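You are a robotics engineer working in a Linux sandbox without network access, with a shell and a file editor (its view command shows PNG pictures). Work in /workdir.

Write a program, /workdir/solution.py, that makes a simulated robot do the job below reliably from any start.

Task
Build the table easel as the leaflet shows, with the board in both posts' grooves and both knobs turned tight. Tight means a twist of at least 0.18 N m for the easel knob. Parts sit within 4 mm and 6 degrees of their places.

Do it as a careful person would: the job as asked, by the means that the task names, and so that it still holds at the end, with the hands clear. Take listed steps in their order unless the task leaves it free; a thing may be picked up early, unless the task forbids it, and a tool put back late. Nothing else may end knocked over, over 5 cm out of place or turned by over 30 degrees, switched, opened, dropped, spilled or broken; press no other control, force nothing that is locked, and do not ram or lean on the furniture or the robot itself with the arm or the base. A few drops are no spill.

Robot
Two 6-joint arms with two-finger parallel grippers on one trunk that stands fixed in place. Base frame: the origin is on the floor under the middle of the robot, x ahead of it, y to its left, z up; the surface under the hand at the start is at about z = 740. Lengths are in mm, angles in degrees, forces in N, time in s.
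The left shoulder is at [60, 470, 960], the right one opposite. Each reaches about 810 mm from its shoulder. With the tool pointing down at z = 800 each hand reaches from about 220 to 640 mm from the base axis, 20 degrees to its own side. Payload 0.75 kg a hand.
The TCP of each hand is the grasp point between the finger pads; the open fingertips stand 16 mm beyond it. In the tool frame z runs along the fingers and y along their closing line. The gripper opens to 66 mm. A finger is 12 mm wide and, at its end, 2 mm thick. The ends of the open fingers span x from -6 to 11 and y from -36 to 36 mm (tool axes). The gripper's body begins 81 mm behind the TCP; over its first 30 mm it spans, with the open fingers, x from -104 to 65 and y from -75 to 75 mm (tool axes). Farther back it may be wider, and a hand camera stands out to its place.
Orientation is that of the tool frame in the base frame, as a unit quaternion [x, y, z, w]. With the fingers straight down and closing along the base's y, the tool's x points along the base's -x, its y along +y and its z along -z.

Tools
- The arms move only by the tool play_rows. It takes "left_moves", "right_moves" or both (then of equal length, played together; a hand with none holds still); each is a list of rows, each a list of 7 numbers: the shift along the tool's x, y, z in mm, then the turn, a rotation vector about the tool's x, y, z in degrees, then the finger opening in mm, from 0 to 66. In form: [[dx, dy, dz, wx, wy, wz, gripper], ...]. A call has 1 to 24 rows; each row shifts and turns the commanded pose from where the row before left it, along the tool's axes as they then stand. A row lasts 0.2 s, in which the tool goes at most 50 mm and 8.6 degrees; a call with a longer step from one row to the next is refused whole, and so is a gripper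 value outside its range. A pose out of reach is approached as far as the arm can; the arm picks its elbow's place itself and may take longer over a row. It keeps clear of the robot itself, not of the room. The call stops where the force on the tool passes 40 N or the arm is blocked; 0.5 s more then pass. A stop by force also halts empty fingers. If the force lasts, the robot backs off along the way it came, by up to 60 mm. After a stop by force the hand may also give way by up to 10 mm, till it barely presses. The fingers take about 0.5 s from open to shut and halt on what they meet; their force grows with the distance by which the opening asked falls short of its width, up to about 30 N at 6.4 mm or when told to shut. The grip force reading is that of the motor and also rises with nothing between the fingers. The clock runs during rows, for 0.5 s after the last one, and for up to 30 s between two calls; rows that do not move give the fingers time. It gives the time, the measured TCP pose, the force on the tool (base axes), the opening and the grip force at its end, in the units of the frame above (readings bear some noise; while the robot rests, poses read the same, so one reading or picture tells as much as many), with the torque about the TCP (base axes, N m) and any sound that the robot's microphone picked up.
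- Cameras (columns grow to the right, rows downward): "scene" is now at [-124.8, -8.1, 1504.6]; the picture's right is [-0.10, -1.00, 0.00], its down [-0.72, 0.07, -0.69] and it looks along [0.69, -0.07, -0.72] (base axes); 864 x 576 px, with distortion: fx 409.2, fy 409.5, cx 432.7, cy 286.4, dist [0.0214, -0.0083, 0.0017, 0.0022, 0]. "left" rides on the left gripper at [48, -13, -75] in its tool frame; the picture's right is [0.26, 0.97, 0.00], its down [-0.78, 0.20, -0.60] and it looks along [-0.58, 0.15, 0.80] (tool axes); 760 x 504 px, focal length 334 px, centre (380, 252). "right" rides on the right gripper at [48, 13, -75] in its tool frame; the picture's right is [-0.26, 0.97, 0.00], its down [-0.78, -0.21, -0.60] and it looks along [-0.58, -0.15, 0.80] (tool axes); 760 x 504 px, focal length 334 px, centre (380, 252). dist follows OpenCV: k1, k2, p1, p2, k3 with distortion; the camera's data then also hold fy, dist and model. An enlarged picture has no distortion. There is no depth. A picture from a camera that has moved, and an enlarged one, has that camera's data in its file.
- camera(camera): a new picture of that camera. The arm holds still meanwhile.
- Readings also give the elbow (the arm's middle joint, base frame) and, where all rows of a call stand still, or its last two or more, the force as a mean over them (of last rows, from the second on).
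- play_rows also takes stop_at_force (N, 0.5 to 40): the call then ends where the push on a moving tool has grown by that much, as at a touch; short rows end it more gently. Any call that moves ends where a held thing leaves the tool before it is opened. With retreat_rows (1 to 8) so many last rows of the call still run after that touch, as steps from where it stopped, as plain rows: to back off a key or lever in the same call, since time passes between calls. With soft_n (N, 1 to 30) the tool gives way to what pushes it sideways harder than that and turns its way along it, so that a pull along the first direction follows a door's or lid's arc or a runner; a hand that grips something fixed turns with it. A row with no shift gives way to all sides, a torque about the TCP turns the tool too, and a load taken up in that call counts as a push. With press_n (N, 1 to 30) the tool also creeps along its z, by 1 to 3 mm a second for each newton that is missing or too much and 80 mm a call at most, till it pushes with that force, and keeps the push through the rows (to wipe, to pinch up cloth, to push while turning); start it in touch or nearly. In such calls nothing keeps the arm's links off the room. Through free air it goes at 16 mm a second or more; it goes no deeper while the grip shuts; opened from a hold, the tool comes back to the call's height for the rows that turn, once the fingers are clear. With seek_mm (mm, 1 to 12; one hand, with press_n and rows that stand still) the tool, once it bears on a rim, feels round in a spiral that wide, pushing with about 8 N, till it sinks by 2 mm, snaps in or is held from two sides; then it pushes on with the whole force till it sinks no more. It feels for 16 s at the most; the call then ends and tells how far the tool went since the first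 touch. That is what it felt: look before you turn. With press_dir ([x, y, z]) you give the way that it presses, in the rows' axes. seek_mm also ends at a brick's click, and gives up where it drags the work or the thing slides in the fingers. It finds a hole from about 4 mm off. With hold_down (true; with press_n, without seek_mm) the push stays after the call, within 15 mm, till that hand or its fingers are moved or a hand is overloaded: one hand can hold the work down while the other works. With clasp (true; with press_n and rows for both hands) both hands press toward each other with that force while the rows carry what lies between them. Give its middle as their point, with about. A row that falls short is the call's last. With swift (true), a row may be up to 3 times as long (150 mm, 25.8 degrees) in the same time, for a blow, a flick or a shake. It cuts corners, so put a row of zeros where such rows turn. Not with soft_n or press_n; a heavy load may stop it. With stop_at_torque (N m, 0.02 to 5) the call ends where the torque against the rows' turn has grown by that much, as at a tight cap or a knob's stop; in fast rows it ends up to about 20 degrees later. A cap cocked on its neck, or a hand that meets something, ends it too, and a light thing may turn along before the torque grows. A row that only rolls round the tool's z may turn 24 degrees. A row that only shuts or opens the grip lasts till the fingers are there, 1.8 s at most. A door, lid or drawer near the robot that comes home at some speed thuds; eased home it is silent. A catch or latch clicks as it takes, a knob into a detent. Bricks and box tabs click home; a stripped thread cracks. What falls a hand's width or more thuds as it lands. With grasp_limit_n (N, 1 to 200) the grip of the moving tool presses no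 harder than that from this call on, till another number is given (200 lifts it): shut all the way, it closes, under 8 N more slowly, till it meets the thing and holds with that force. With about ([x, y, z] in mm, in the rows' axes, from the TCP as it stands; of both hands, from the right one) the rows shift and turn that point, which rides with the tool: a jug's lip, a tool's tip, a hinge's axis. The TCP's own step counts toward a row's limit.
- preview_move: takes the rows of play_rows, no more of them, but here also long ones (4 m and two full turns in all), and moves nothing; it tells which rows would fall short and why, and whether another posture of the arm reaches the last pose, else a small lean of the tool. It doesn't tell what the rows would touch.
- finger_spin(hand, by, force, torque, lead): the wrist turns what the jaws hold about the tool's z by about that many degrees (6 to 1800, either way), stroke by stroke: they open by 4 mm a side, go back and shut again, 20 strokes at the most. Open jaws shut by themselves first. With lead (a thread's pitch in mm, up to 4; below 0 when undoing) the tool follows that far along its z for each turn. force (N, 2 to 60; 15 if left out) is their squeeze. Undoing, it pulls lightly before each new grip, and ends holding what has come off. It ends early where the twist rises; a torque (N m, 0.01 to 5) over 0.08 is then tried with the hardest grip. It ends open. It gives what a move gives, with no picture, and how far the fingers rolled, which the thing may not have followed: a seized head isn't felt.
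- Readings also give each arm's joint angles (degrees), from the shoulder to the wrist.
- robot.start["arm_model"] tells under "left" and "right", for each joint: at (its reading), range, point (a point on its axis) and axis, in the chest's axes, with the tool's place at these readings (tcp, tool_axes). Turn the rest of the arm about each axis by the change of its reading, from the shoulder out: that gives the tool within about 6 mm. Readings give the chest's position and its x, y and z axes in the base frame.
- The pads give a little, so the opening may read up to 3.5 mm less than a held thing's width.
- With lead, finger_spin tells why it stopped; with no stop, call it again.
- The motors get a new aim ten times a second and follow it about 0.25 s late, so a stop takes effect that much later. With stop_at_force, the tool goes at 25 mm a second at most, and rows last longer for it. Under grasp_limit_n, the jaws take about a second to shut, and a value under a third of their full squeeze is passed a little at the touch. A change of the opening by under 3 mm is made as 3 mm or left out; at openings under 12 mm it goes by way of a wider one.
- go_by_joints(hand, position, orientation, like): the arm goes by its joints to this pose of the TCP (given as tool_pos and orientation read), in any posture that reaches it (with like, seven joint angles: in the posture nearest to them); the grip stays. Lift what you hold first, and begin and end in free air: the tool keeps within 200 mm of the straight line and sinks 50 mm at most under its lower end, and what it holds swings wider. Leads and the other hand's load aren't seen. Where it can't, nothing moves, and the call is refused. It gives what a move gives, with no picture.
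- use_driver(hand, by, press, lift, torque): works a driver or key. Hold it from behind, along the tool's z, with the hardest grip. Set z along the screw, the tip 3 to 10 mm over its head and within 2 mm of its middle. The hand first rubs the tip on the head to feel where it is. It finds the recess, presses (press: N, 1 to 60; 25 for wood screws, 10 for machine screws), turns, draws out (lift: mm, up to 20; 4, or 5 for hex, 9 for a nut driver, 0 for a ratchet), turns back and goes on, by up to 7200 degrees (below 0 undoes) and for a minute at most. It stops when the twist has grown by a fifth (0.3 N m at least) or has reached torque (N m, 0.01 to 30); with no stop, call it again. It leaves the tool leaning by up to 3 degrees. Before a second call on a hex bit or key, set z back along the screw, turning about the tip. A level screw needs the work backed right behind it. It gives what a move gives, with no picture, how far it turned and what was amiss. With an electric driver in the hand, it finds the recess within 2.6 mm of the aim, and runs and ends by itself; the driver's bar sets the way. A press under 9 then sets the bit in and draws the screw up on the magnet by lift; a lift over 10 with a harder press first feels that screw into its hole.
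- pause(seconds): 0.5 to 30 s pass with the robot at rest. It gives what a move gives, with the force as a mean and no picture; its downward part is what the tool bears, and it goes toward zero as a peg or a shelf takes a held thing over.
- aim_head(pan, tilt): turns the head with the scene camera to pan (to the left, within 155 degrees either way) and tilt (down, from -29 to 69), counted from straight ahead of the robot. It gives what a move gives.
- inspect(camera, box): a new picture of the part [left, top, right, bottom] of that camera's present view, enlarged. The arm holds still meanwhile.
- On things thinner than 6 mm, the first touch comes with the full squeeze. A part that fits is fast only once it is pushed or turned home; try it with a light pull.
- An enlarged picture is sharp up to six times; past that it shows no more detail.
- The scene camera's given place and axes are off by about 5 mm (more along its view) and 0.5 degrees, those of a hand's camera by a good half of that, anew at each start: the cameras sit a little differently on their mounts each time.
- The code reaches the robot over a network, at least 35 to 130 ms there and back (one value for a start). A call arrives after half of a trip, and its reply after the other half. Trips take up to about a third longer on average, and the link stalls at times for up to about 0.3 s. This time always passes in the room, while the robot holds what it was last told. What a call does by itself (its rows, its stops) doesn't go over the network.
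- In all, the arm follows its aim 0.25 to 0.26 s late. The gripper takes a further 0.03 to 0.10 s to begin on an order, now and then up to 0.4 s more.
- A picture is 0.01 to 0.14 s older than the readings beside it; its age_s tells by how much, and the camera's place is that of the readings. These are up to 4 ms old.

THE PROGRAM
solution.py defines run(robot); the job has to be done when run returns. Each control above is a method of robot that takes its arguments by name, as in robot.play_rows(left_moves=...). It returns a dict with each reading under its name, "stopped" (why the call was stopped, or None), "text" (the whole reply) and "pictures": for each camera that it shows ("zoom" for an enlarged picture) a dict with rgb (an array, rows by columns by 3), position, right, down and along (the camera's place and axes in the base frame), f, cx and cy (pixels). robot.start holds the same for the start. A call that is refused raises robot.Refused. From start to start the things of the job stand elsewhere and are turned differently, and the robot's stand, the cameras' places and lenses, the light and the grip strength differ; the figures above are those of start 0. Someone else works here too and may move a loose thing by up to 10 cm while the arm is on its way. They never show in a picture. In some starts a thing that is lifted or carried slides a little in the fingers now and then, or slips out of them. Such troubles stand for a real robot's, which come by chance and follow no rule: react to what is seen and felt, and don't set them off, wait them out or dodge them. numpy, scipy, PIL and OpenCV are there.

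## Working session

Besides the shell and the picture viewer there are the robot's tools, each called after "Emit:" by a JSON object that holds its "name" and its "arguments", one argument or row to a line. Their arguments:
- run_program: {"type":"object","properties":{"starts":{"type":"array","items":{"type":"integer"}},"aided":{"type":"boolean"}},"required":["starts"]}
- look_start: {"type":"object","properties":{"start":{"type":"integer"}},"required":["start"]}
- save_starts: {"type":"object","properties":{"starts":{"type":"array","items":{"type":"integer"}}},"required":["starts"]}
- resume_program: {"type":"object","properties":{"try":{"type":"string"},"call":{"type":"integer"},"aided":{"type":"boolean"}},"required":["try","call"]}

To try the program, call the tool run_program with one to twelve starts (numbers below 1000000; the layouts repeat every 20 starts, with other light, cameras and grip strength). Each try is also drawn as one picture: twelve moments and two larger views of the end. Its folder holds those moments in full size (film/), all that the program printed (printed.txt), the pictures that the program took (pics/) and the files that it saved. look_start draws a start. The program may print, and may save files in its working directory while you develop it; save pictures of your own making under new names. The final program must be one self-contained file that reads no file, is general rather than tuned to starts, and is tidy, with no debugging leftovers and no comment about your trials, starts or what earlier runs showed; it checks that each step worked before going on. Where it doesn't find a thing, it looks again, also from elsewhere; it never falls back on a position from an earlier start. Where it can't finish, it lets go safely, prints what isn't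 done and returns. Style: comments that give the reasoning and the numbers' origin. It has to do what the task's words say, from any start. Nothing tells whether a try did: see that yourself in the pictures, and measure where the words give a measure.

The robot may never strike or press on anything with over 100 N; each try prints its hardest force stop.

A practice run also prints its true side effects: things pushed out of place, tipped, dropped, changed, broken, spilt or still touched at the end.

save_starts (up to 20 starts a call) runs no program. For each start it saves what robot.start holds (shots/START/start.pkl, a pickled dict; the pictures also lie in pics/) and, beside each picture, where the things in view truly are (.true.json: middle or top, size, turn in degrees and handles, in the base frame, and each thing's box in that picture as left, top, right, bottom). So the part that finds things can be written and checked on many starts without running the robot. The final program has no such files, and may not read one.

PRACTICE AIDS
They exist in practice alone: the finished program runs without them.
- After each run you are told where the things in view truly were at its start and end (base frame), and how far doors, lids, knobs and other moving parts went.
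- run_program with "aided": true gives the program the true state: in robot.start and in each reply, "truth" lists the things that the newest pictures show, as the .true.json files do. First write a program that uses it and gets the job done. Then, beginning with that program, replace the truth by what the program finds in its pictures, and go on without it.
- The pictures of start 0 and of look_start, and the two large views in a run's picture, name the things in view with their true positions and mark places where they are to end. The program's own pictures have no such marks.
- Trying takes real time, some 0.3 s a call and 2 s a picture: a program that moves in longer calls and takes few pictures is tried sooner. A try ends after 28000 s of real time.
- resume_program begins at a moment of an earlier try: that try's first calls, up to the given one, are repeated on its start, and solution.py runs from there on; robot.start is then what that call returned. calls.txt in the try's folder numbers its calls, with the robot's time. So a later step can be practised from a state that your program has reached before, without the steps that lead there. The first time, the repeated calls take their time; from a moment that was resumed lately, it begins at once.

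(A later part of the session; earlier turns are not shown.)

```bash
cd /workdir && python3 dev/final.py /workdir/solution.py && n=$(grep -n "^def postures" solution.py | cut -d: -f1) && sed -n "$((n+20)),$((n+480))p" solution.py
```

```text
unused set() set()
undefined {'pace'}
lines 2889 longest 136
# ---------------------------------------------------------------------------
# An arm: where it truly is, and how to bring it somewhere in spite of sag and friction.
# ---------------------------------------------------------------------------

class Trouble(Exception):
    """A step went wrong; the hands can be freed and the step tried anew."""


class Arm:
    """`q` holds the joint readings, `tool` is the body at the tool's true pose.

    The two differ by `errors`: six joint offsets, the shift and turn of the shoulder, a shift of the TCP,
    and a leftover that holds only near the present posture. Each look improves them (a Kalman filter)."""
    # The readings are said to be some mm and 2 to 6 degrees off; nearly all of that sits in the wrist.
    SPREAD = np.r_[0.8, 0.8, 0.8, 3, 3, 3, 9, 6, 4, 0.4, 0.4, 0.5, 1, 1, 1, 0.7, 0.7, 0.7, 0.18, 0.18, 0.18]
    # Link masses (kg) at their centres, for arms of this build: (joint before the link, mass, centre).
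    MASSES = ((1, 0.8, (30, 0, 200)), (2, 0.32, (110, 0, 0)), (3, 0.4, (270, 0, 0)), (4, 0.12, (30, 0, 0)),
              (5, 0.65, (110, 0, 15)))
    SOFTNESS = np.array([0.7, 0.14, 0.15, 0.7, 0.45, 0])     # degrees that a joint gives for each N m
    FRICTION = np.array([0.26, 0.72, 0.48, 0.16, 0.1, 0.3])  # degrees by which a moving joint trails its aim
    SCATTER = np.array([0.04, 0.05, 0.05, 0.2, 0.15, 0.25])  # degrees by which it misses even so
    LEARNING = np.array([0.4, 0.4, 0.35, 0.12, 0.12, 0.12])  # the wrist's misses are mostly chance

    def __init__(self, robot, hand):
        self.robot, self.hand, self.side = robot, hand, SIDE[hand]
        self.mirror = np.array([-self.side, 1, 1, -self.side, 1, -self.side])
        self.errors, self.covariance = np.zeros(len(self.SPREAD)), np.diag(self.SPREAD ** 2)
        self.trails = np.array([-self.FRICTION, self.FRICTION])      # going down and going up
        self.tool = Body("tool", palm_shape(self.side))
        self.camera = Body("camera", parent=self.tool)
        self.fingers = [Body("finger", finger_shape(s), parent=self.tool) for s in (-1, 1)]
        self.limbs = [Body("upper arm", UPPER_ARM_SHAPE), Body("forearm", FOREARM_SHAPE)]
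        self.bodies = [self.tool, *self.fingers, *self.limbs]
        self.q = self.aim = None
        self.held = self.grasp = self.origin = self.lifted = None     # a part, how and from where it was taken
        self.read(robot.start)
        self.grip = self.opening

    # -- where it is

    def read(self, reply):
        self.opening = reply[self.hand + "_grip_width"]
        for finger, s in zip(self.fingers, (-1, 1)):
            finger.local = shift(0, s * self.opening / 2, 0)
        # Joints and pose are both rounded; together they give the joints more finely.
        joints = np.array(reply[self.hand + "_joint angles"])[[0, 1, 3, 4, 5, 6]] * self.mirror
        reading = pose(Rotation.from_quat(reply[self.hand + "_orientation"]).as_matrix(), reply[self.hand + "_tool_pos"])
        system = np.r_[jacobian(self.side, joints), 0.7 * np.eye(6)]
        miss = np.r_[difference(reading, forward(self.side, joints)), np.zeros(6)]
        q = joints + np.linalg.lstsq(system, miss, rcond=None)[0]
        if self.q is not None:
            kept = np.ones(len(self.SPREAD))
            kept[-6:] = np.exp(-np.abs(q - self.q).max() / 40)       # the leftover fades over some 40 degrees
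            self.errors = self.errors * kept
            self.covariance = self.covariance * np.outer(kept, kept) + np.diag((1 - kept ** 2) * self.SPREAD ** 2)
        self.q = q
        self.update_bodies()

    def hand_and_load(self):
        return self.fingers + [self.held] * bool(self.held)

    def update_bodies(self):
        self.tool.local = self.model(self.q)
        for limb, where in zip(self.limbs, self.limb_poses(self.q)):
            limb.local = where

    def model(self, q, errors=None):
        e = self.errors if errors is None else errors
        tool = twist(e[6:12], shoulder(self.side)) @ forward(self.side, q + e[:6]) @ shift(*e[12:15])
        return twist(e[15:], tool[:3, 3]) @ tool

    def limb_poses(self, q):
        frames = links(self.side, q + self.errors[:6])
        return frames[1], frames[3]

    def postures(self, tool, margin=0.0):
        """The joint readings at which the tool truly has this pose."""
        e = self.errors
        plain = inverse(twist(e[6:12], shoulder(self.side))) @ twist(-e[15:], tool[:3, 3]) @ tool @ shift(*-e[12:15])
        found = [q - e[:6] for q in postures(self.side, plain)]
        return [q for q in found if np.all((q > JOINT_LOW + margin) & (q < JOINT_HIGH - margin))]

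    def posture(self, tool, near, margin=0.0):
        """The same, in the posture that `near` has, or None."""
        q = min(self.postures(tool, margin), key=lambda q: np.abs(q - near).sum(), default=None)
        return q if q is not None and np.abs(q - near).max() < 70 else None

    def before_look(self):
        self.covariance[-6:, -6:] += 0.06 * np.diag(self.SPREAD[-6:] ** 2)
        self.gradient = np.array([difference(self.model(self.q, self.errors + step), self.tool.local) / 0.01
                                  for step in 0.01 * np.eye(len(self.errors))]).T
        self.tool.doubt = self.gradient @ self.covariance @ self.gradient.T

    def learn(self, fit):
        gain = self.covariance @ self.gradient.T @ np.linalg.inv(self.tool.doubt)
        self.errors = self.errors + gain @ fit.moved(self.tool)
        self.covariance = self.covariance - gain @ (self.tool.doubt - fit.doubt(self.tool)) @ gain.T
        self.errors[15:] += difference(self.tool.local, self.model(self.q))      # what the linear step missed
        self.update_bodies()

    # -- how it moves

    def sag(self, q):
        frames = links(self.side, q)
        torque = np.zeros(6)
        for j, (f, axis) in enumerate(zip(frames, JOINT_AXES)):
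            for k, mass, centre in self.MASSES:
                if k >= j:
                    torque[j] += np.cross(apply(frames[k], centre) - f[:3, 3], -9.81e-3 * mass * Z) @ f[:3, :3] @ axis
        return self.SOFTNESS * torque

    def aim_for(self, q, going=0.0):
        """The aim that brings the joints to q as they go this way, or that keeps them there."""
        share = np.clip(going / 0.06, -0.5, 0.5) + 0.5
        return q - self.sag(q) + share * self.trails[1] + (1 - share) * self.trails[0]

    def speeds(self, q, point):
        """The shift of a point of the tool for a degree of each joint."""
        speeds = jacobian(self.side, q + self.errors[:6])
        return speeds[:3] + np.cross(np.radians(speeds[3:].T), self.model(q)[:3, :3] @ point).T

    def lead(self, q, force, point=PINCH):
        """How far the aims must lie beyond q for a point of the tool to push with this force."""
        return self.SOFTNESS * np.degrees(force @ self.speeds(q, point)) / 1000

    def aims_along(self, path):
        """Each joint's aim leads it by its friction."""
        going = np.diff(path, axis=0)
        return [self.aim_for(q, way) for q, way in zip(path, [going[0], *going])]

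    def jump(self, q, halvings=3):
        """Goes by the joints. The robot refuses wide swings, so those are made in halves.
        This sets the commanded pose anew, which can drift over many rows. So whatever was learnt
        beyond the 0.6 degrees by which the sag may be misjudged no longer holds."""
        bias = self.trails.mean(0)
        self.trails += np.clip(bias, -0.6, 0.6) - bias
        aim = self.aim_for(q, q - self.q)
        tool = forward(self.side, aim)
        try:
            reply = self.robot.go_by_joints(hand=self.hand, position=tool[:3, 3].tolist(),
                                            orientation=Rotation.from_matrix(tool[:3, :3]).as_quat().tolist(),
                                            like=np.insert(q * self.mirror, 2, 0).tolist())
        except self.robot.Refused as refusal:
            if not halvings:
                raise Trouble(f"the {self.hand} arm can't go there: {refusal}")
            self.jump((self.q + q) / 2, halvings - 1)
            return self.jump(q, halvings - 1)
        self.aim = aim
        self.take(reply)

    def take(self, reply):
        self.read(reply)
        if reply["stopped"]:
            self.aim = None
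            raise Trouble(f"the {self.hand} arm was stopped: {reply['stopped']}")

    def rows(self, aims):
        """Rows are steps from the commanded pose, which is unknown after a stop till a jump sets it anew."""
        if self.aim is None:
            self.jump(self.q)
        tools = [forward(self.side, aim) for aim in (self.aim, *aims)]
        self.aim = aims[-1]
        steps = [inverse(a) @ b for a, b in zip(tools, tools[1:])]
        return [[*step[:3, 3].tolist(), *rotvec(step).tolist(), float(self.grip)] for step in steps]

    def play(self, aims):
        rows = self.rows(aims)
        for start in range(0, len(rows), 24):
            try:
                self.take(self.robot.play_rows(**{self.hand + "_moves": rows[start:start + 24]}))
            except self.robot.Refused as refusal:
                self.aim = None
                raise Trouble(f"the {self.hand} arm can't move so: {refusal}")

    def trace(self, tools, near, margin=1.0):
        """The postures, one following from the other, for a run of poses; None if one is out of reach."""
        path = [near]
        for tool in tools:
            path.append(self.posture(tool, path[-1], margin))
            if path[-1] is None:
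                return None
        return path[1:]

    def move(self, *tools, point=(0, 0, 0), pace=6.0, free=True):
        """Takes the tool's `point` in straight lines through its places in `tools`, by `pace` mm a row.
        At the end the aims fall back, so that the joints rest unstrained and don't creep."""
        steps = [self.tool.pose]
        for tool in tools:
            distance, angle = gap(tool, steps[-1], point)
            count = int(max(distance / pace, 3 * angle / pace)) + 1
            steps += [blend(steps[-1], tool, k / count, point) for k in range(1, count + 1)]
        path = self.trace(steps, self.q)
        if path is None:
            raise Trouble(f"the {self.hand} arm doesn't reach along its way")
        aims = self.aims_along(path)
        self.play(aims[len(path) == 2:] + [aims[-1]] * 2 + [self.aim_for(path[-1])] * 2)
        if free:
            self.learn_friction(path[-1], path[-1] - path[-2])

    def learn_friction(self, wanted, going):
        """Only a move in free air tells how large the friction is."""
        miss = np.clip(wanted - self.q, -0.5, 0.5) * self.LEARNING * (np.abs(going) > 0.03)
        self.trails += miss * np.where([going < 0, going > 0], 1.0, 0.3)
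        half = np.clip((self.trails[1] - self.trails[0]) / 2, 0.5 * self.FRICTION, 1.8 * self.FRICTION)
        self.trails = self.trails.mean(0) + np.array([-half, half])

    def nudge(self, tool, points, free=True):
        """A move of a few mm that brings the tool's `points` to their places in `tool`. Each joint that moves
        adds its own scatter, so only those are used that do more good than harm; the others keep their aims."""
        here, speeds = self.tool.pose, jacobian(self.side, self.q + self.errors[:6])
        weights = np.array([1, 1, 0.5]) / np.sqrt(len(points))      # height matters less; a degree counts as 0.7 mm
        system = np.vstack([(speeds[:3].T + np.cross(np.radians(speeds[3:].T), here[:3, :3] @ p)).T * weights[:, None]
                            for p in points] + [0.7 * speeds[3:]])
        miss = np.r_[((apply(tool, points) - apply(here, points)) * weights).ravel(), 0.7 * difference(tool, here)[3:]]
        choices = []
        for used in np.array(list(itertools.product((0, 1), repeat=6)))[1:]:
            step = np.linalg.lstsq(system * used, miss, rcond=None)[0] * used
            choices.append((np.sum((system @ step - miss) ** 2) + np.sum((system * used * self.SCATTER) ** 2), step))
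        step = min(choices, key=lambda choice: choice[0])[1]
        path = np.linspace(self.q, self.q + step, int(np.linalg.norm(miss) / 1.5) + 2)
        aims = self.aims_along(path)[len(path) == 2:]
        aims += [aims[-1]] * 2 + [self.aim_for(path[-1])] * 2
        self.play([aim if self.aim is None else np.where(step == 0, self.aim, aim) for aim in aims])
        if free:
            self.learn_friction(path[-1], step)

    def settle(self, tool, points, tolerance, tries):
        for _ in range(tries):
            miss = (apply(tool, points) - apply(self.tool.pose, points)) * (1, 1, 0.5)
            if np.linalg.norm(miss, axis=1).max() < tolerance and gap(tool, self.tool.pose)[1] < 1.2:
                return
            self.nudge(tool, points)

    def press(self, point, forces, shake):
        """Pushes straight down at a point of the tool, row by row with these forces. Aiming lower instead would
        push sideways too, as the joints differ in softness. Waist and wrist shake the point by `shake` mm."""
        speeds = self.speeds(self.q, point)
        going = np.zeros(6)
        going[1:3] = np.linalg.lstsq(speeds[:, 1:3], -Z, rcond=None)[0]
        swing = (self.FRICTION + np.minimum(shake / np.linalg.norm(speeds, axis=0), shake)) * (1, 0, 0, 1, 1, 1) * (shake > 0)
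        periods = np.array([7, 1, 1, 9, 11, 5])
        aims = [self.aim_for(self.q, going) + self.lead(self.q, -force * Z, point) + swing * np.sin(2 * np.pi * k / periods)
                for k, force in enumerate(forces)]
        self.play(aims + [self.aim_for(self.q, going) + self.lead(self.q, -forces[-1] * Z, point)] * 2)

    def roll(self, angle, push=0.0):
        """Turns the last joint alone while the hand pushes down with `push` N. Gives the twist in N m that
        the joint's motor then holds, its own friction included."""
        if self.aim is None:
            self.jump(self.q)
        start = self.aim_for(self.q) + self.lead(self.q, -push * Z)
        start[5] = self.aim[5]
        count = int(abs(angle) / 18) + 1
        rows = self.rows([start]) + [[0, 0, 0, 0, 0, angle / count, float(self.grip)]] * count
        self.aim = start + (0, 0, 0, 0, 0, angle)
        reply = self.robot.play_rows(**{self.hand + "_moves": rows})
        self.take(reply)
        return -np.dot(reply[self.hand + "_moment"], forward(self.side, self.q)[:3, 2])

    def relax(self):
        """Takes the strain out of the joints where they stand."""
        rest = self.aim_for(self.q)
        self.play(np.linspace(rest if self.aim is None else self.aim, rest, 5)[1:])

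    def set_grip(self, opening, force=200):
        self.grip = opening
        still = [0, 0, 0, 0, 0, 0, float(opening)]
        self.take(self.robot.play_rows(**{self.hand + "_moves": [still] * 3}, grasp_limit_n=force))

# ---------------------------------------------------------------------------
# What is known of the room, and how it is found and kept up to date.
# ---------------------------------------------------------------------------

KIT = dict(tray=2, base=1, board=1, roll=1, rail=1, post=2, fork=2, cup=2, knob=2)
WORK_AREA = ((180, -700), (720, 700))      # what the hands can reach of the table
FIRM = 0.4      # of a thing that is where it should be, about twice this share of edges is found; of others half
SOUND = 0.66    # the same for all the things in a picture together, when the camera is where it should be
# Sunlight is some 14 % warmer than the room's light. Gains for a picture as it is balanced, for a sunny patch in it,
# and for the shade in a sunny one.
LIGHTS = np.array([(1, 1, 1), (0.94, 1, 1.07), (1.07, 1, 0.94)])


def turns(axis, count, first=np.eye(4)):
    return [turn(axis, 360 * k / count) @ first for k in range(count)]


# The ways each thing can rest, that of the kit as delivered first. Those that share a silhouette
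# form a group, listed with the turn after which that silhouette repeats.
RESTS = dict(
    tray=[(180, [np.eye(4)])],
    base=[(180, turns(Z, 2))],
    board=[(180, [turn(X, -90)])],
    roll=[(180, [turn(Y, 90)])],
    rail=[(180, [np.eye(4)]), (180, [turn(X, 90)])],
    post=[(180, [r for roll in turns(Z, 4) for r in turns(Z, 2, turn(Y, -90) @ roll)]), (90, turns(Z, 4))],
    fork=[(180, turns(Z, 2, turn(X, -90))), (180, turns(Z, 2, turn(Y, 90))), (180, [np.eye(4), turn(X, 180)])],
    cup=[(1, [np.eye(4)]), (1, [turn(X, 180)]), (180, turns(Z, 2, turn(Y, 90)))],
    knob=[(1, [turn(Z, a) @ up for up in (np.eye(4), turn(X, 180)) for a in (0, 20, 40)]), (180, turns(Z, 2, turn(Y, 90))),
          (360, [turn(Y, 50)])])        # on the rims of its hub and its head
# Turned in these ways, a thing fills the same outline: only a stud, a groove, a notch or holes tell them apart.
TWINS = dict(base=turns(Z, 2), fork=turns(Y, 2), post=[flip @ spin for flip in turns(Y, 2) for spin in turns(Z, 4)])


def resting(shape, rotation):
    """The pose with this rotation that has the shape's middle over the origin and its lowest point on z = 0."""
    centred = rotation @ shift(*-shape.middle)
    return shift(0, 0, -apply(centred, shape.corners)[:, 2].min()) @ centred


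def middle(body):
    return apply(body.pose, body.shape.middle)


def corners(body):
    return apply(body.pose, body.shape.corners)


def covers(body, point, margin=0.0):
    """Whether a point lies over a flat, oblong body."""
    local = apply(inverse(body.pose), [*point[:2], TABLE])
    return bool(np.all(np.abs(local[:2]) < body.shape.corners[:, :2].max(0) + margin))


Trial = namedtuple("Trial", "score found support firmness local bounds")
Find = namedtuple("Find", "support thing view")


def convincing(trial):
    """Where very many poses are tried, some match fairly by chance, so only a good match counts."""
    return trial.firmness > 1.3 * FIRM and trial.support > 0.58


class Room:
    def __init__(self, robot):
        self.robot = robot
        self.arms = [Arm(robot, hand) for hand in SIDE]
        self.head = Body("head")
        self.things, self.lost, self.unseen, self.minded = [], [], [], []
        self.near_edge = None

    @property
    def base(self):
        return next(thing for thing in self.things + self.lost if thing.name == "base")

    def all(self, kind):
        return [thing for thing in self.things if thing.name == kind]

    def holder(self, thing):
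        return next((arm for arm in self.arms if arm.held is thing), None)

    def bodies(self):
        return self.things + [body for arm in self.arms for body in arm.bodies]

    # -- pictures

    def fit_camera(self, arm):
        """The hand's camera sits some mm off its stated place; the fingers in its picture tell by how much."""
        picture = self.robot.camera(camera=arm.hand)["pictures"][arm.hand]
        arm.balance = white_balance(picture["rgb"])
        arm.camera.local = inverse(forward(arm.side, arm.q)) @ stated_pose(picture)
        arm.camera.allow(2.5, 0.3)
        Fit([View(picture, arm.camera)], arm.fingers, [arm.camera])

    def hand_view(self, arm):
        return View(self.robot.camera(camera=arm.hand)["pictures"][arm.hand], arm.camera, balance=arm.balance)

    def face_table(self):
        self.robot.aim_head(pan=0, tilt=52)         # from 750 mm above the table and 550 mm short of its middle
        picture = self.robot.camera(camera="scene")["pictures"]["scene"]
        self.whole = View(picture, self.head, stated_pose(picture))
        left, top, right, bottom = self.box(cuboid(*zip(*WORK_AREA), [TABLE]), 0)
        self.balance = white_balance(picture["rgb"][top:bottom, left:right])

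    def box(self, points, margin):
        """The part of the scene camera's picture round these points, in its shape and enlarged six times at most."""
        pixels, depth = self.whole.project(points)
        size = self.whole.size
        spare = margin * self.whole.focal[0] / depth.mean()
        extent = size * np.clip(((np.ptp(pixels, axis=0) + 2 * spare) / size).max(), 1 / 6, 1)
        corner = np.clip((pixels.min(0) + pixels.max(0) - extent) / 2, 0, size - extent)
        return [int(v) for v in (*corner, *(corner + extent))]

    def scene_view(self, points, margin=30):
        picture = self.robot.inspect(camera="scene", box=self.box(points, margin))["pictures"]["zoom"]
        return View(picture, self.head, stated_pose(picture), self.balance)

    def wide_view(self):
        return self.scene_view(cuboid(*zip(*WORK_AREA), [TABLE]), 0)

    # -- following what is known

    def fit(self, views, arms=()):
        """Fits all parts, and the hands that took pictures, to these views."""
        fingers = [finger for arm in arms for finger in arm.fingers]
        return Fit(views, self.parts() + fingers, self.parts() + [arm.tool for arm in arms], self.bodies())

    def look(self, arms, spots=(), wanted=()):
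        """Takes a picture from each of these hands and an enlarged one round each group of points, and learns
        from them where things are and how the arms are off. The `wanted` things have to show where expected."""
        views = [self.hand_view(arm) for arm in arms] + [self.scene_view(points) for points in spots]
        for arm in arms:
            arm.before_look()
        fit, still = self.fit(views, arms), [part for part in self.parts() if not self.holder(part)]
        adrift = [(arm, view, fit.support(arm.hand_and_load(), views[len(arms):]))
                  for arm, view in zip(arms, views) if fit.support(still, [view]) < SOUND]
        if adrift:
            fit.undo()
            for arm, view, shown in adrift:
                things = [t.body for t in fit.traces if t.view is view and t.body in still]
                self.relocate(arm, [view, *views[len(arms):]], things, shown)
            fit = self.fit(views, arms)
        # A part that is free to swing or tip may match fairly well with one end alone, so more is asked of it.
        fixed = [self.base] + [part for part in still if part.seat and not part.guesses]
        astray = [thing for thing in wanted if fit.firmness(thing) < (FIRM if thing in fixed else 1.5 * FIRM)]
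        if astray:
            carried = any(thing.seat for thing in astray) and fit.firmness(self.base) < FIRM
            fit.undo()
            for thing in dict.fromkeys([self.base] * bool(carried) + astray):
                self.refind(thing, views)
            fit = self.fit(views, arms)
        missed = [f"the {thing.name}" for thing in astray if fit.firmness(thing) < FIRM]
        if missed or not wanted and fit.support(still) < SOUND:
            fit.undo()
            raise Trouble(f"{' or '.join(missed) or 'something'} isn't where it was expected")
        for arm in arms:
            arm.learn(fit)
        for thing in self.things:
            if fit.lengths([thing])[0] > 40:
                thing.doubt = thing.play
        self.mind_neighbours(arms, fit)
        return views

    def mind_neighbours(self, arms, fit):
        """A loose part near a hand that is in clear view but doesn't match at all may have been moved into its way.
        Each part stops the work only once, since a mere glare would do so again and again."""
        for arm, part in itertools.product(arms, self.parts()):
            if (not part.parent and part not in self.minded and gap(part.pose, arm.tool.pose)[0] < 170
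                    and fit.lengths([part])[1] > 150 and fit.firmness(part) < FIRM / 2):
                self.minded.append(part)
                raise Trouble(f"the {part.name} has been moved")

    def relocate(self, arm, views, things, shown):
        """The first view, a hand's, doesn't match these things. If the head sees them in their places, the arm may be
        farther off than was thought. The fit is begun from all round its pose, and taken if it then matches well.
        A few far edges can match by chance, so the other views have to bear out the hand as well as they had `shown` it."""
        witness = Fit([self.wide_view()], things, things, self.bodies())
        witness.undo()
        if witness.support(things) < SOUND + 0.08:
            return
        expected, covariance = arm.tool.local, arm.covariance
        hand, results = arm.hand_and_load(), []
        arm.covariance = covariance + 0.3 * np.diag(arm.SPREAD ** 2)
        arm.before_look()
        for offset in 12 * np.r_[np.zeros((1, 3)), np.eye(3), -np.eye(3)]:
            arm.tool.local = shift(*offset) @ expected
            fit = Fit(views, things + hand, [arm.tool], self.bodies())
            found, length = fit.lengths(things, views[:1])
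            if found > max(100, (SOUND + 0.08) * length) and fit.support(hand, views[1:]) > shown - 0.15:
                results.append((fit.score(*things, *hand), arm.tool.local, fit))
        if results:
            _, arm.tool.local, fit = max(results, key=lambda result: result[0])
```

```bash
cd /workdir && n=$(grep -n "^def postures" dev/final_out.py | cut -d: -f1) && sed -n "$((n+481)),$((n+900))p" dev/final_out.py
```

```text
            fit.starts = [expected]
            arm.learn(fit)
        else:
            arm.tool.local, arm.covariance = expected, covariance
        arm.before_look()

    def refind(self, thing, views):
        """Tries poses round the expected one: a held part slides and swings between the pads, a loose one shifts
        on its floor, and one in its seat has a little play. Its own guesses are tried too, free of its bounds.
        If none fits well, it may have swung far, or lie on something."""
        expected, bounds, holder = thing.local, thing.bounds, self.holder(thing)
        if holder:
            down = -holder.tool.pose[2, :3] * (1, 0, 1)
            guesses = [shift(*down * slide) @ turn(Y, swing, PINCH) @ expected
                       for slide in (-5, 0, 6, 12) for swing in (0, -7, 7, -15, 15, -25, 25)]
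            spread = np.array([3, 0.5, 3, 1.5, 4, 1.5])
        else:
            centre, step = (bounds[0], 4) if thing.seat else (expected, 9)
            guesses = [expected] + [shift(x, y) @ centre for x, y in itertools.product((0, -step, step), repeat=2)]
            spread = np.array([4, 4, 2, 2, 2, 10 if thing.name == "knob" else 4])
        results = [self.trial(thing, views, guess, spread, bounds) for guess in guesses]
        results += [result for guess in thing.guesses if (result := self.trial(thing, views, guess, spread)).support > 0.5]
        if max(result.firmness for result in results) < 2 * FIRM:
            thing.local = expected
            if holder:
                guesses = [shift(x, 0, z) @ turn(Y, swing, PINCH) @ expected for swing in (0, -17, 17, -35, 35, -50, 50)
                           for x, z in ((0, 0), (-9, 0), (9, 0), (0, -9), (0, 9))]
                results += filter(convincing, [self.trial(thing, views, guess, spread * (1.3, 1, 1.3, 1, 1.5, 1)) for guess in guesses])
            elif thing is not self.base and (thing.guesses or not thing.seat):
                results += self.tumble(thing, views)
        best = max(results, key=lambda result: (result.firmness >= FIRM, result.score - 15 * (result.bounds is not bounds)))
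        found = best.firmness >= FIRM
        thing.local, thing.bounds = (best.local, best.bounds) if found else (expected, bounds)
        thing.seat = thing.seat if thing.bounds else None
        thing.loosen(1, 1)
        return found

    def trial(self, thing, views, guess, spread, bounds=None):
        """Fits a thing from a guess that may be off by `spread`."""
        thing.local, thing.bounds = guess, bounds
        thing.confine()
        thing.doubt = np.diag(np.minimum(spread, (bounds[2] - bounds[1]) / 2 if bounds else spread) ** 2.0 + 1e-6)
        fit = Fit(views, [thing], [thing], self.bodies())
        found, expected = fit.lengths([thing])
        return Trial(fit.score(thing), found, found / max(expected, thing.shape.radius * 3),
                     fit.firmness(thing) * (found > 20), thing.local, bounds)

    def tumble(self, thing, views):
        """Trials of a thing that has fallen on or against others. It is tipped every way, and moved along the line
        of sight till it lies on top of them; but one that was set into the base may still be partly in it."""
        room = thing.parent.pose if thing.parent else np.eye(4)
        start, centre = thing.pose, middle(thing)
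        sight = unit(views[-1].pose[:3, 3] - centre)
        others = placed(other for other in [FURNITURE, *self.things] if other not in thing.lineage())
        tips = [turn(t[:3, 0], angle, centre) for angle, count in ((0, 1), (10, 6), (22, 10), (36, 12)) for t in turns(Z, count)]
        results = []
        for tip in tips:
            where = shift(*(4 if thing.parent else -15) * sight) @ tip @ start
            while clearance([(thing.shape, where)], others, 0) < -1:
                where = shift(*3 * sight) @ where
            results.append(self.trial(thing, views, inverse(room) @ where, np.array([5, 5, 5, 4, 4, 4])))
        for result in sorted(results, key=lambda result: -result.score)[:3]:       # ribs and cradles aren't known
            results += [self.trial(thing, views, shift(*up * sight @ room[:3, :3]) @ result.local, np.full(6, 3)) for up in (0, 12)]
        return [result for result in filter(convincing, results) if clearance([(thing.shape, room @ result.local)], others, 0) > -5]

    def turned_over(self, thing, views, margin):
        """Tries a thing's twins at one and the same pose, so that only their differences count, and takes the one
        that is better by `margin` mm of edge. Gives whether that is another than was thought."""
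        own, doubt, bounds, centre = thing.local, thing.doubt, thing.bounds, shift(*thing.shape.middle)
        twins = [own @ centre @ twin @ inverse(centre) for twin in TWINS.get(thing.name, [np.eye(4)])]
        results = [self.trial(thing, views, twin, np.zeros(6)) for twin in twins]
        best = max(results, key=lambda result: result.score)
        turned = best.score > results[0].score + 2 * margin and best.found > results[0].found + margin
        thing.local, thing.doubt, thing.bounds = (best.local, doubt, None) if turned else (own, doubt, bounds)
        thing.seat = thing.seat if thing.bounds else None
        return turned

    def stands(self, thing, views, length=0.0):
        """Whether these views show a thing just where it is thought to be, with at least so many mm of its edges."""
        fit = Fit(views, [thing], [thing], self.bodies())
        there = fit.firmness(thing) >= FIRM and fit.lengths([thing])[0] >= length
        if not there:
            fit.undo()
        return there

    def review(self):
        """With the arms out of the way: what isn't where it was thought to be is looked for anew.
        The base comes first, since the parts in it go with it."""
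        wide = self.wide_view()
        for tray in self.all("tray"):
            self.follow_tray(tray, wide)
        fit = self.fit([wide])
        doubtful = [part for part in self.parts()
                    if not self.holder(part) and (part.guesses or fit.firmness(part) < 1.5 * FIRM)]
        fit.undo()      # the wide picture is too coarse to improve on the closer ones
        self.unseen = []
        for part in sorted(doubtful, key=lambda part: part.name != "base"):
            if self.base in self.lost and self.base in part.lineage():
                continue
            views = [self.scene_view(corners(part))]
            for guess in part.guesses:
                points = apply(part.pose @ inverse(part.local) @ guess, part.shape.corners)
                if not any(view.shows(points).all() for view in views):
                    views.append(self.scene_view(points))
            if not self.refind(part, views):
                self.lose(part, wide)
            part.guesses = []
        self.complete(wide, self.scene_view)

    def lose(self, part, wide):
        """A part that has been seen in its seat may be hidden there by glare or shade.
        It is taken to have left only if one like it turns up elsewhere."""
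        if part.seat and not part.guesses:
            find = self.search(part.name, wide, self.scene_view, 0.7)
            if find and np.linalg.norm(middle(find.thing) - middle(part)) > 30:
                part.pose = find.thing.pose
                part.lay(find.thing.flat)
            else:
                self.unseen.append(part)
            return
        self.things.remove(part)
        self.lost.append(part)
        part.seat = None
        if part is self.base:
            self.complete(wide, self.scene_view)

    def follow_tray(self, tray, wide):
        """A tray's pale edges are faint, so it is taken to have moved only if it fits much better elsewhere."""
        if Fit([wide], [tray], [tray], self.bodies()).support([tray]) < 0.3:
            self.things.remove(tray)
            find = self.search("tray", wide, self.scene_view)
            self.add(find.thing if find else tray)

    def missing(self):
        return [kind for kind, count in KIT.items() for _ in range(count - len(self.all(kind)))]

    def complete(self, wide, close_up):
        """Looks for all that is missing; for what was lost, first where it was last seen. A post and the rail look
        much alike, so among them the best match comes first. Gives the views in which things were found."""
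        for thing in self.lost[:]:
            if thing.name in self.missing():
                view = close_up(corners(thing))
                if view.shows(corners(thing)).all() and self.stands(thing, [view], thing.shape.radius * 2):
                    self.lost.remove(thing)
                    self.things.append(thing)
        bars = ("post", "rail")
        views = self.gather(wide, close_up, bars)
        while finds := [find for kind in bars if kind in self.missing() and (find := self.search(kind, wide, close_up))]:
            best = max(finds, key=lambda find: find.support)
            self.add(best.thing)
            views.append(best.view)
        return views

    def gather(self, wide, close_up, sure):
        """Looks once for each thing that is missing. For the kinds in `sure` a fair match isn't enough."""
        views = []
        for kind in self.missing():
            if find := self.search(kind, wide, close_up, 0.8 if kind in sure else 0.5):
                self.add(find.thing)
                views.append(find.view)
        return views

    def recount(self):
        """The loose parts are looked for as if they had never been seen, in case one was mistaken.
        Where that brings no sure match, what was known of them still counts."""
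        loose = [part for part in self.parts() if not part.parent and part is not self.base]
        self.things = [thing for thing in self.things if thing not in loose]
        wide = self.wide_view()
        self.gather(wide, self.scene_view, KIT)
        self.lost += [part for part in loose if part.name in self.missing()
                      and all(np.linalg.norm(middle(part) - middle(other)) > 12 for other in self.parts())]
        self.complete(wide, self.scene_view)

    # -- finding things

    def floor(self, kind, point):
        """The height that a thing rests at there. The board's ribs are 12 mm high, the roll's cradle 2 mm."""
        if kind not in ("tray", "base"):
            if any(covers(base, point) for base in self.all("base")):
                return BASE_TOP
            if any(covers(tray, point) for tray in self.all("tray")):
                return TRAY_FLOOR + dict(board=12, roll=2).get(kind, 0)
        return TABLE

    def area(self):
        """The trays stand a little in from the table's near edge; its wooden front lies nearer than they."""
        if self.near_edge is None and len(self.all("tray")) == 2:
            self.near_edge = min(corners(tray)[:, 0].min() for tray in self.all("tray"))
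        return ((self.near_edge - 12, WORK_AREA[0][1]), WORK_AREA[1]) if self.near_edge else WORK_AREA

    def parts(self):
        return [thing for thing in self.things if thing.name != "tray"]

    def candidates(self, kind, wide, close_up):
        """Things of this kind, lying flat, that might explain a patch of its colour in the view `wide`.
        Each comes with the share of its edges that its closer view bears out; an unusual way to rest counts less."""
        shape, eye, tried = SHAPES[kind], wide.pose[:3, 3], []
        for gains, (group, (period, rotations)) in itertools.product(LIGHTS, enumerate(RESTS[kind])):
            rest = resting(shape, rotations[0])
            usual = TABLE if kind in ("tray", "base") else TRAY_FLOOR + 12 * (kind == "board")
            lift = apply(rest, shape.middle)[2]
            for x, y, angle in sightings(wide, gains, shape, rest, usual, period, self.area(), self.things)[:6]:
                if any(group == other and np.hypot(x - a, y - b) < 8 for other, a, b in tried):
                    continue
                tried.append((group, x, y))
                ray = np.array([x, y, usual + lift]) - eye
                spot = eye + ray * (BASE_TOP + lift - eye[2]) / ray[2]
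                floor = self.floor(kind, spot if self.floor(kind, spot) == BASE_TOP else (x, y))
                spot = eye + ray * (floor + lift - eye[2]) / ray[2]
                place = shift(*spot[:2], floor) @ turn(Z, angle)
                view = close_up(apply(place @ rest, shape.corners))
                tests = [self.test(kind, place @ resting(shape, rotation), view) for rotation in rotations]
                _, support, thing = max(tests, key=lambda test: test[0])
                self.turned_over(thing, [view], 0)
                ray = middle(thing) - view.pose[:3, 3]
                thing.pose = shift(*ray * (floor + lift - middle(thing)[2]) / ray[2]) @ thing.pose      # back on its floor
                thing.lay()
                yield Find(support - 0.05 * bool(group), thing, view)

    def search(self, kind, wide, close_up, least=0.5):
        """The best find of one more thing of this kind, or None; `close_up` gives a view of some points. Of a thing
        that lies flat some nine tenths of the edges are found, and of a post taken for the rail up to 0.7.
        One that was lost may lie tipped."""
        finds, fallen = [], kind != "base" and any(thing.name == kind for thing in self.lost)
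        for find in self.candidates(kind, wide, close_up):
            finds.append(find)
            if find.support > max(least, 0.85 if fallen else 0.7):
                break
        else:
            for _, thing, view in sorted(finds, key=lambda find: -find.support)[:4] if fallen else ():
                tipped = Body(kind, thing.shape, thing.local)
                tipped.allow(0, 0, thing.shape.middle)
                if trials := self.tumble(tipped, [view]):
                    best = max(trials, key=lambda trial: trial.score)
                    tipped.local = best.local
                    self.turned_over(tipped, [view], 0)
                    tipped.lay(flat=False)
                    finds.append(Find(best.support - 0.08, tipped, view))
        least = 0.35 if kind == "tray" else least
        return max((find for find in finds if find.support > least), key=lambda find: find.support, default=None)

    def add(self, found):
        """A thing that was lost keeps its body, so that whatever is attached to it follows."""
        thing = next((thing for thing in self.lost if thing.name == found.name), found)
        if thing is not found:
            self.lost.remove(thing)
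            thing.pose = found.pose
            thing.lay(found.flat)
        self.things.append(thing)

    def test(self, kind, where, view):
        """How well a thing fits near this pose: its score, the share of its edges that is found, and its body.
        The camera's place is least sure along its view, by a hundredth, so in a second fit the thing may go that way."""
        thing = Body(kind, SHAPES[kind], where)
        thing.allow((6, 6, 0), (0, 0, 12 if kind == "knob" else 5), thing.shape.middle)
        Fit([view], [thing], [thing], self.bodies())
        sight = middle(thing) - view.pose[:3, 3]
        thing.doubt = variances((0.7, 0.7, 0), (0, 0, 0.7)) + block_diag(np.outer(sight, sight) / 100 ** 2, np.zeros((3, 3)))
        fit = Fit([view], [thing], [thing], self.bodies())
        found, expected = fit.lengths([thing])
        return fit.score(thing), found / max(expected, thing.shape.radius * 3), thing

    def take_stock(self):
        """Finds the kit. Things of known size on a level table also show how the head's camera is off."""
        self.things, self.lost, self.near_edge = [], [], None
        wide = self.wide_view()
        views = self.complete(wide, self.scene_view)
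        self.head.allow((5, 5, 7), 0.5, wide.pose[:3, 3])
        for things, free in ((self.parts(), [self.head]), (self.all("tray"), [])):
            for thing in things:
                thing.doubt = variances((8, 8, 0), (0, 0, 3))
            if things:
                Fit(views, things, things + free, self.bodies())
        for thing in self.things:
            thing.doubt = thing.play
        self.near_edge = None       # to be taken anew from the trays as they are now known

# ---------------------------------------------------------------------------
# Planning: room to move, ways between postures, and the choice of hand and grasp.
# ---------------------------------------------------------------------------

STANDOFF = 40.0     # from here the fingers go straight in
HOVER = 14.0        # a part is first held this far over the rim that it is to enter
SPIN_STANDOFF = 28.0        # over the knobs the arms have little height to spare
STROKE = 155.0      # the wrist rolls from this far back to this far on
TIGHT = 1.0         # the least clearance that a plan may have
# A square foot has 0.5 mm of play in its hole, less than the arm can be aimed to. Tilted, its lowest corner dips
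# into the hole from 3 mm off, is drawn into the hole's corner, and stays there while the part is set upright.
# Each step: mm along the diagonal past the hole's corner, mm over the rim, share of the tilt.
CORNER_FIRST = ((-5, 5, 1), (-5, 2, 1), (-5, -3, 1), (5, -4.3, 1), (5, -6, 0.55), (5, -8, 0.2), (2, -12, 0))
FEET = dict(post=(11, 11, 0), fork=(17, 6, 0))
# The play of a part in its place, as shifts and turns along the base's axes. A post leans by the play of its foot
# over the socket's depth, and takes board, rail and knobs along. Heights have a mm more for the pictures' errors.
PLAY = dict(fork=(0.6, 0.6, 1, 3, 3, 2), post=(0.6, 0.6, 1.3, 2.2, 2.2, 2.5), roll=(3, 2, 1.3, 180, 0.6, 1),
            board=(2, 1.5, 1.3, 2.2, 0.6, 0.8), rail=(6, 6, 1.3, 2.5, 0.6, 3), knob=(6, 6, 1.3, 4, 4, 180),
            cup=(1, 1, 1.3, 1.5, 1.5, 180))
# The turns about its own axes after which a part lies just as well.
SPINS = dict(fork=turns(Z, 2), post=turns(Z, 4), rail=turns(X, 2), cup=turns(Z, 16), knob=turns(Z, 12))
# The table, and the robot's own platform, which ends 115 mm ahead of the shoulders.
FURNITURE = Body("furniture", block_shape(cuboid((150, 900), (-900, 900), (TABLE - 60, TABLE)),
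                                          cuboid((-300, 175), (-620, 620), (TABLE, 836))))
WALL_SHAPE = block_shape(cuboid((0, 300), (-700, 700), (TABLE, TABLE + 290)))


def clearance(movers, obstacles, enough=30.0):
    """The least distance between two lists of (shape, pose), or `enough` if that is less."""
    least = enough
    for shape, where in movers:
        centre = apply(where, shape.middle)
        for other, there in obstacles:
            if np.linalg.norm(centre - apply(there, other.middle)) > shape.radius + other.radius + least:
                continue
            relative = inverse(there) @ where
            for a, b, t in ((shape, other, relative), (other, shape, inverse(relative))):
                points, near = apply(t, a.skin), apply(t, a.middle)
                for solid in b.solids:
                    if solid.distance(near) < a.radius + least:
                        least = min(least, solid.distance(points).min())
    return least


def hand_at(arm, tool, opening):
    return [(arm.tool.shape, tool)] + [(f.shape, tool @ shift(0, s * opening / 2)) for f, s in zip(arm.fingers, (-1, 1))]


def limbs_at(arm, q):
    return [(limb.shape, where) for limb, where in zip(arm.limbs, arm.limb_poses(q))]


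def strain(q):
    """What speaks against a posture: a straight elbow or wrist, where small moves take large turns,
    and joints near their stops."""
    to_stop = np.minimum(q - JOINT_LOW, JOINT_HIGH - q).min()
    return 12 * ramp(q[2], 50, 20) ** 2 + 14 * ramp(abs(q[4]), 28, 6) ** 2 + 6 * ramp(to_stop, 20, 3) + abs(q[3]) / 45


def pinches(kind):
    """Where a part may be gripped: (point, closing axis, width, what speaks against it), in its own axes."""
    if kind == "fork":
        return ([((0, 0, z), X, 34, abs(z - 46) / 5) for z in (12, 26, 38, 46, 54)]
                + [((0, 0, z), Y, 12, 1 + abs(z - 42) / 5) for z in (34, 42)])
    if kind == "post":      # near the middle its weight twists it least; the top is for a hand from above
        return [((0, 0, z), axis, 22, max((z - 95) / 25, (100 - z) / 8) + against)
                for z in (65, 100, 112, 124, 136, 148, 160) for axis, against in ((Y, 0), (X, 1))]
    if kind == "rail":
        return [((x, 0, 0), axis, width, abs(x) / 6) for x in (-40, -15, 0, 15, 40) for axis, width in ((Y, 24), (Z, 12))]
    if kind == "roll":
        return [((0, 0, z), t[:3, 0], 42, abs(z) / 4) for z in (-30, -12, 0, 12, 30) for t in turns(Z, 24)[:12]]
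    if kind == "cup":
        return [((0, 0, z), t[:3, 0], 44, abs(z - 38) / 8) for z in (38, 44) for t in turns(Z, 16)[:8]]
    if kind == "knob":
        return [((0, 0, KNOB_GRIP), t[:3, 1], 33, 0) for t in turns(Z, 12)[:6]]


class Grasp:
    """The tool's pose in a part's frame, with the fingers closing along `axis` on `point`."""

    def __init__(self, point, axis, approach, width, cost=0.0, spare=14, leeway=2.0):
        self.local = frame(approach, np.cross(axis, approach), point) @ shift(*-PINCH)
        self.point, self.axis, self.width, self.cost = np.array(point, float), axis, width, cost
        self.opening, self.leeway = min(width + spare, 66), leeway
        self.standoff, self.extra_rise = STANDOFF, 0

    def holds(self, opening):
        """The pads give by 3.5 mm at most."""
        return opening > max(1.0, self.width - 4.5)

    def fits(self, opening):
        """Wider than this, the fingers have caught something else too. `leeway` is for a part taken askew."""
        return self.holds(opening) and opening < self.width + self.leeway

    def approach(self, where):
        """The tool's poses from the standoff to the grasp on a part at this pose."""
        return [where @ self.local @ shift(0, 0, -back) for back in (self.standoff, STANDOFF / 2, 0)]


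class Scoop(Grasp):
    """The board lies on ribs, and the hand is too wide to take it level. So the hand, wide open and sloping
    as little as it can, slides its lower finger under a long edge. That finger lifts the edge as it closes."""
    BITE = 18.0       # of the board between the fingers: at a slope of 30 degrees that fills the gap under it

    def __init__(self, edge, offset, skew, side, slope):
        inward = turn(Y, skew)[:3, :3] @ (-edge * Z)
        self.rim = np.array([offset, 0, edge * BOARD_HEIGHT / 2])
        super().__init__(self.rim + inward * (self.BITE - FINGER_TIP + PINCH[2]), side * Y, inward, 4,
                         abs(offset) / 6 + abs(skew) / 10 + (slope - 22) / 1.5, spare=62, leeway=8)
        self.edge, self.slope = edge, slope
        self.extra_rise = BOARD_HEIGHT * np.sin(np.radians(slope)) - self.opening / 2

    def approach(self, where):
        """Down to the floor before the edge, and in under it."""
        out, rim = where[:3, 2] * self.edge, apply(where, self.rim)
        tool = turn(np.cross(out, Z), self.slope, rim) @ where @ self.local
        # The board is 4 mm thick, and at the bite the finger's face has fallen back by 1.5 mm.
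        under = shift(0, 0, -1.5) @ tool @ shift(0, np.sign(tool[2, 1]) * (self.opening / 2 + 1.5))
        before = shift(*(self.BITE + 8) * out) @ under
        return [shift(0, 0, STANDOFF) @ before, before, under]

    def deepening(self, where):
        """A finger that is a mm too high pushes the board away and gets 2 mm less of it, and a board that doesn't
        cover the pads creeps out under its own weight. So the finger then goes down to the floor and on along it."""
        lowest = shift(0, 0, -2) @ self.approach(where)[2]
        return [lowest, shift(*-7 * self.edge * where[:3, 2]) @ lowest]


def grasps(kind, where, spare=14):
    """The grasps with the fingers closing as level as can be, and not from below, on a part at this pose.
    The fingers open by `spare` mm more than it is wide. On a thin part they are raised to keep 1.5 mm off the floor."""
    if kind == "board" and abs(where[2, 1]) < 0.8:      # standing or leaning, it is simply taken by a long edge
        return [Grasp((offset, 0, edge * (BOARD_HEIGHT / 2 - 14)), side * Y, turn(Y, skew)[:3, :3] @ (-edge * Z), 4,
                      abs(offset) / 6 + abs(skew) / 10, 2 * spare, leeway=4)
                for edge, offset, skew, side in itertools.product((-1, 1), (-14, 0, 14), range(-45, 46, 15), (-1, 1))]
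    if kind == "board":
        return [Scoop(*choice) for choice in
                itertools.product((-1, 1), range(-28, 29, 14), range(-45, 46, 9), (-1, 1), (24, 27, 30, 33, 37))]
    found = []
    up = where[2, :3]
    floor = (SHAPES[kind].corners @ up).min()
    level = max(0.14, min(abs(axis @ up) for _, axis, _, _ in pinches(kind)) + 0.02)
    for point, axis, width, cost in pinches(kind):
```

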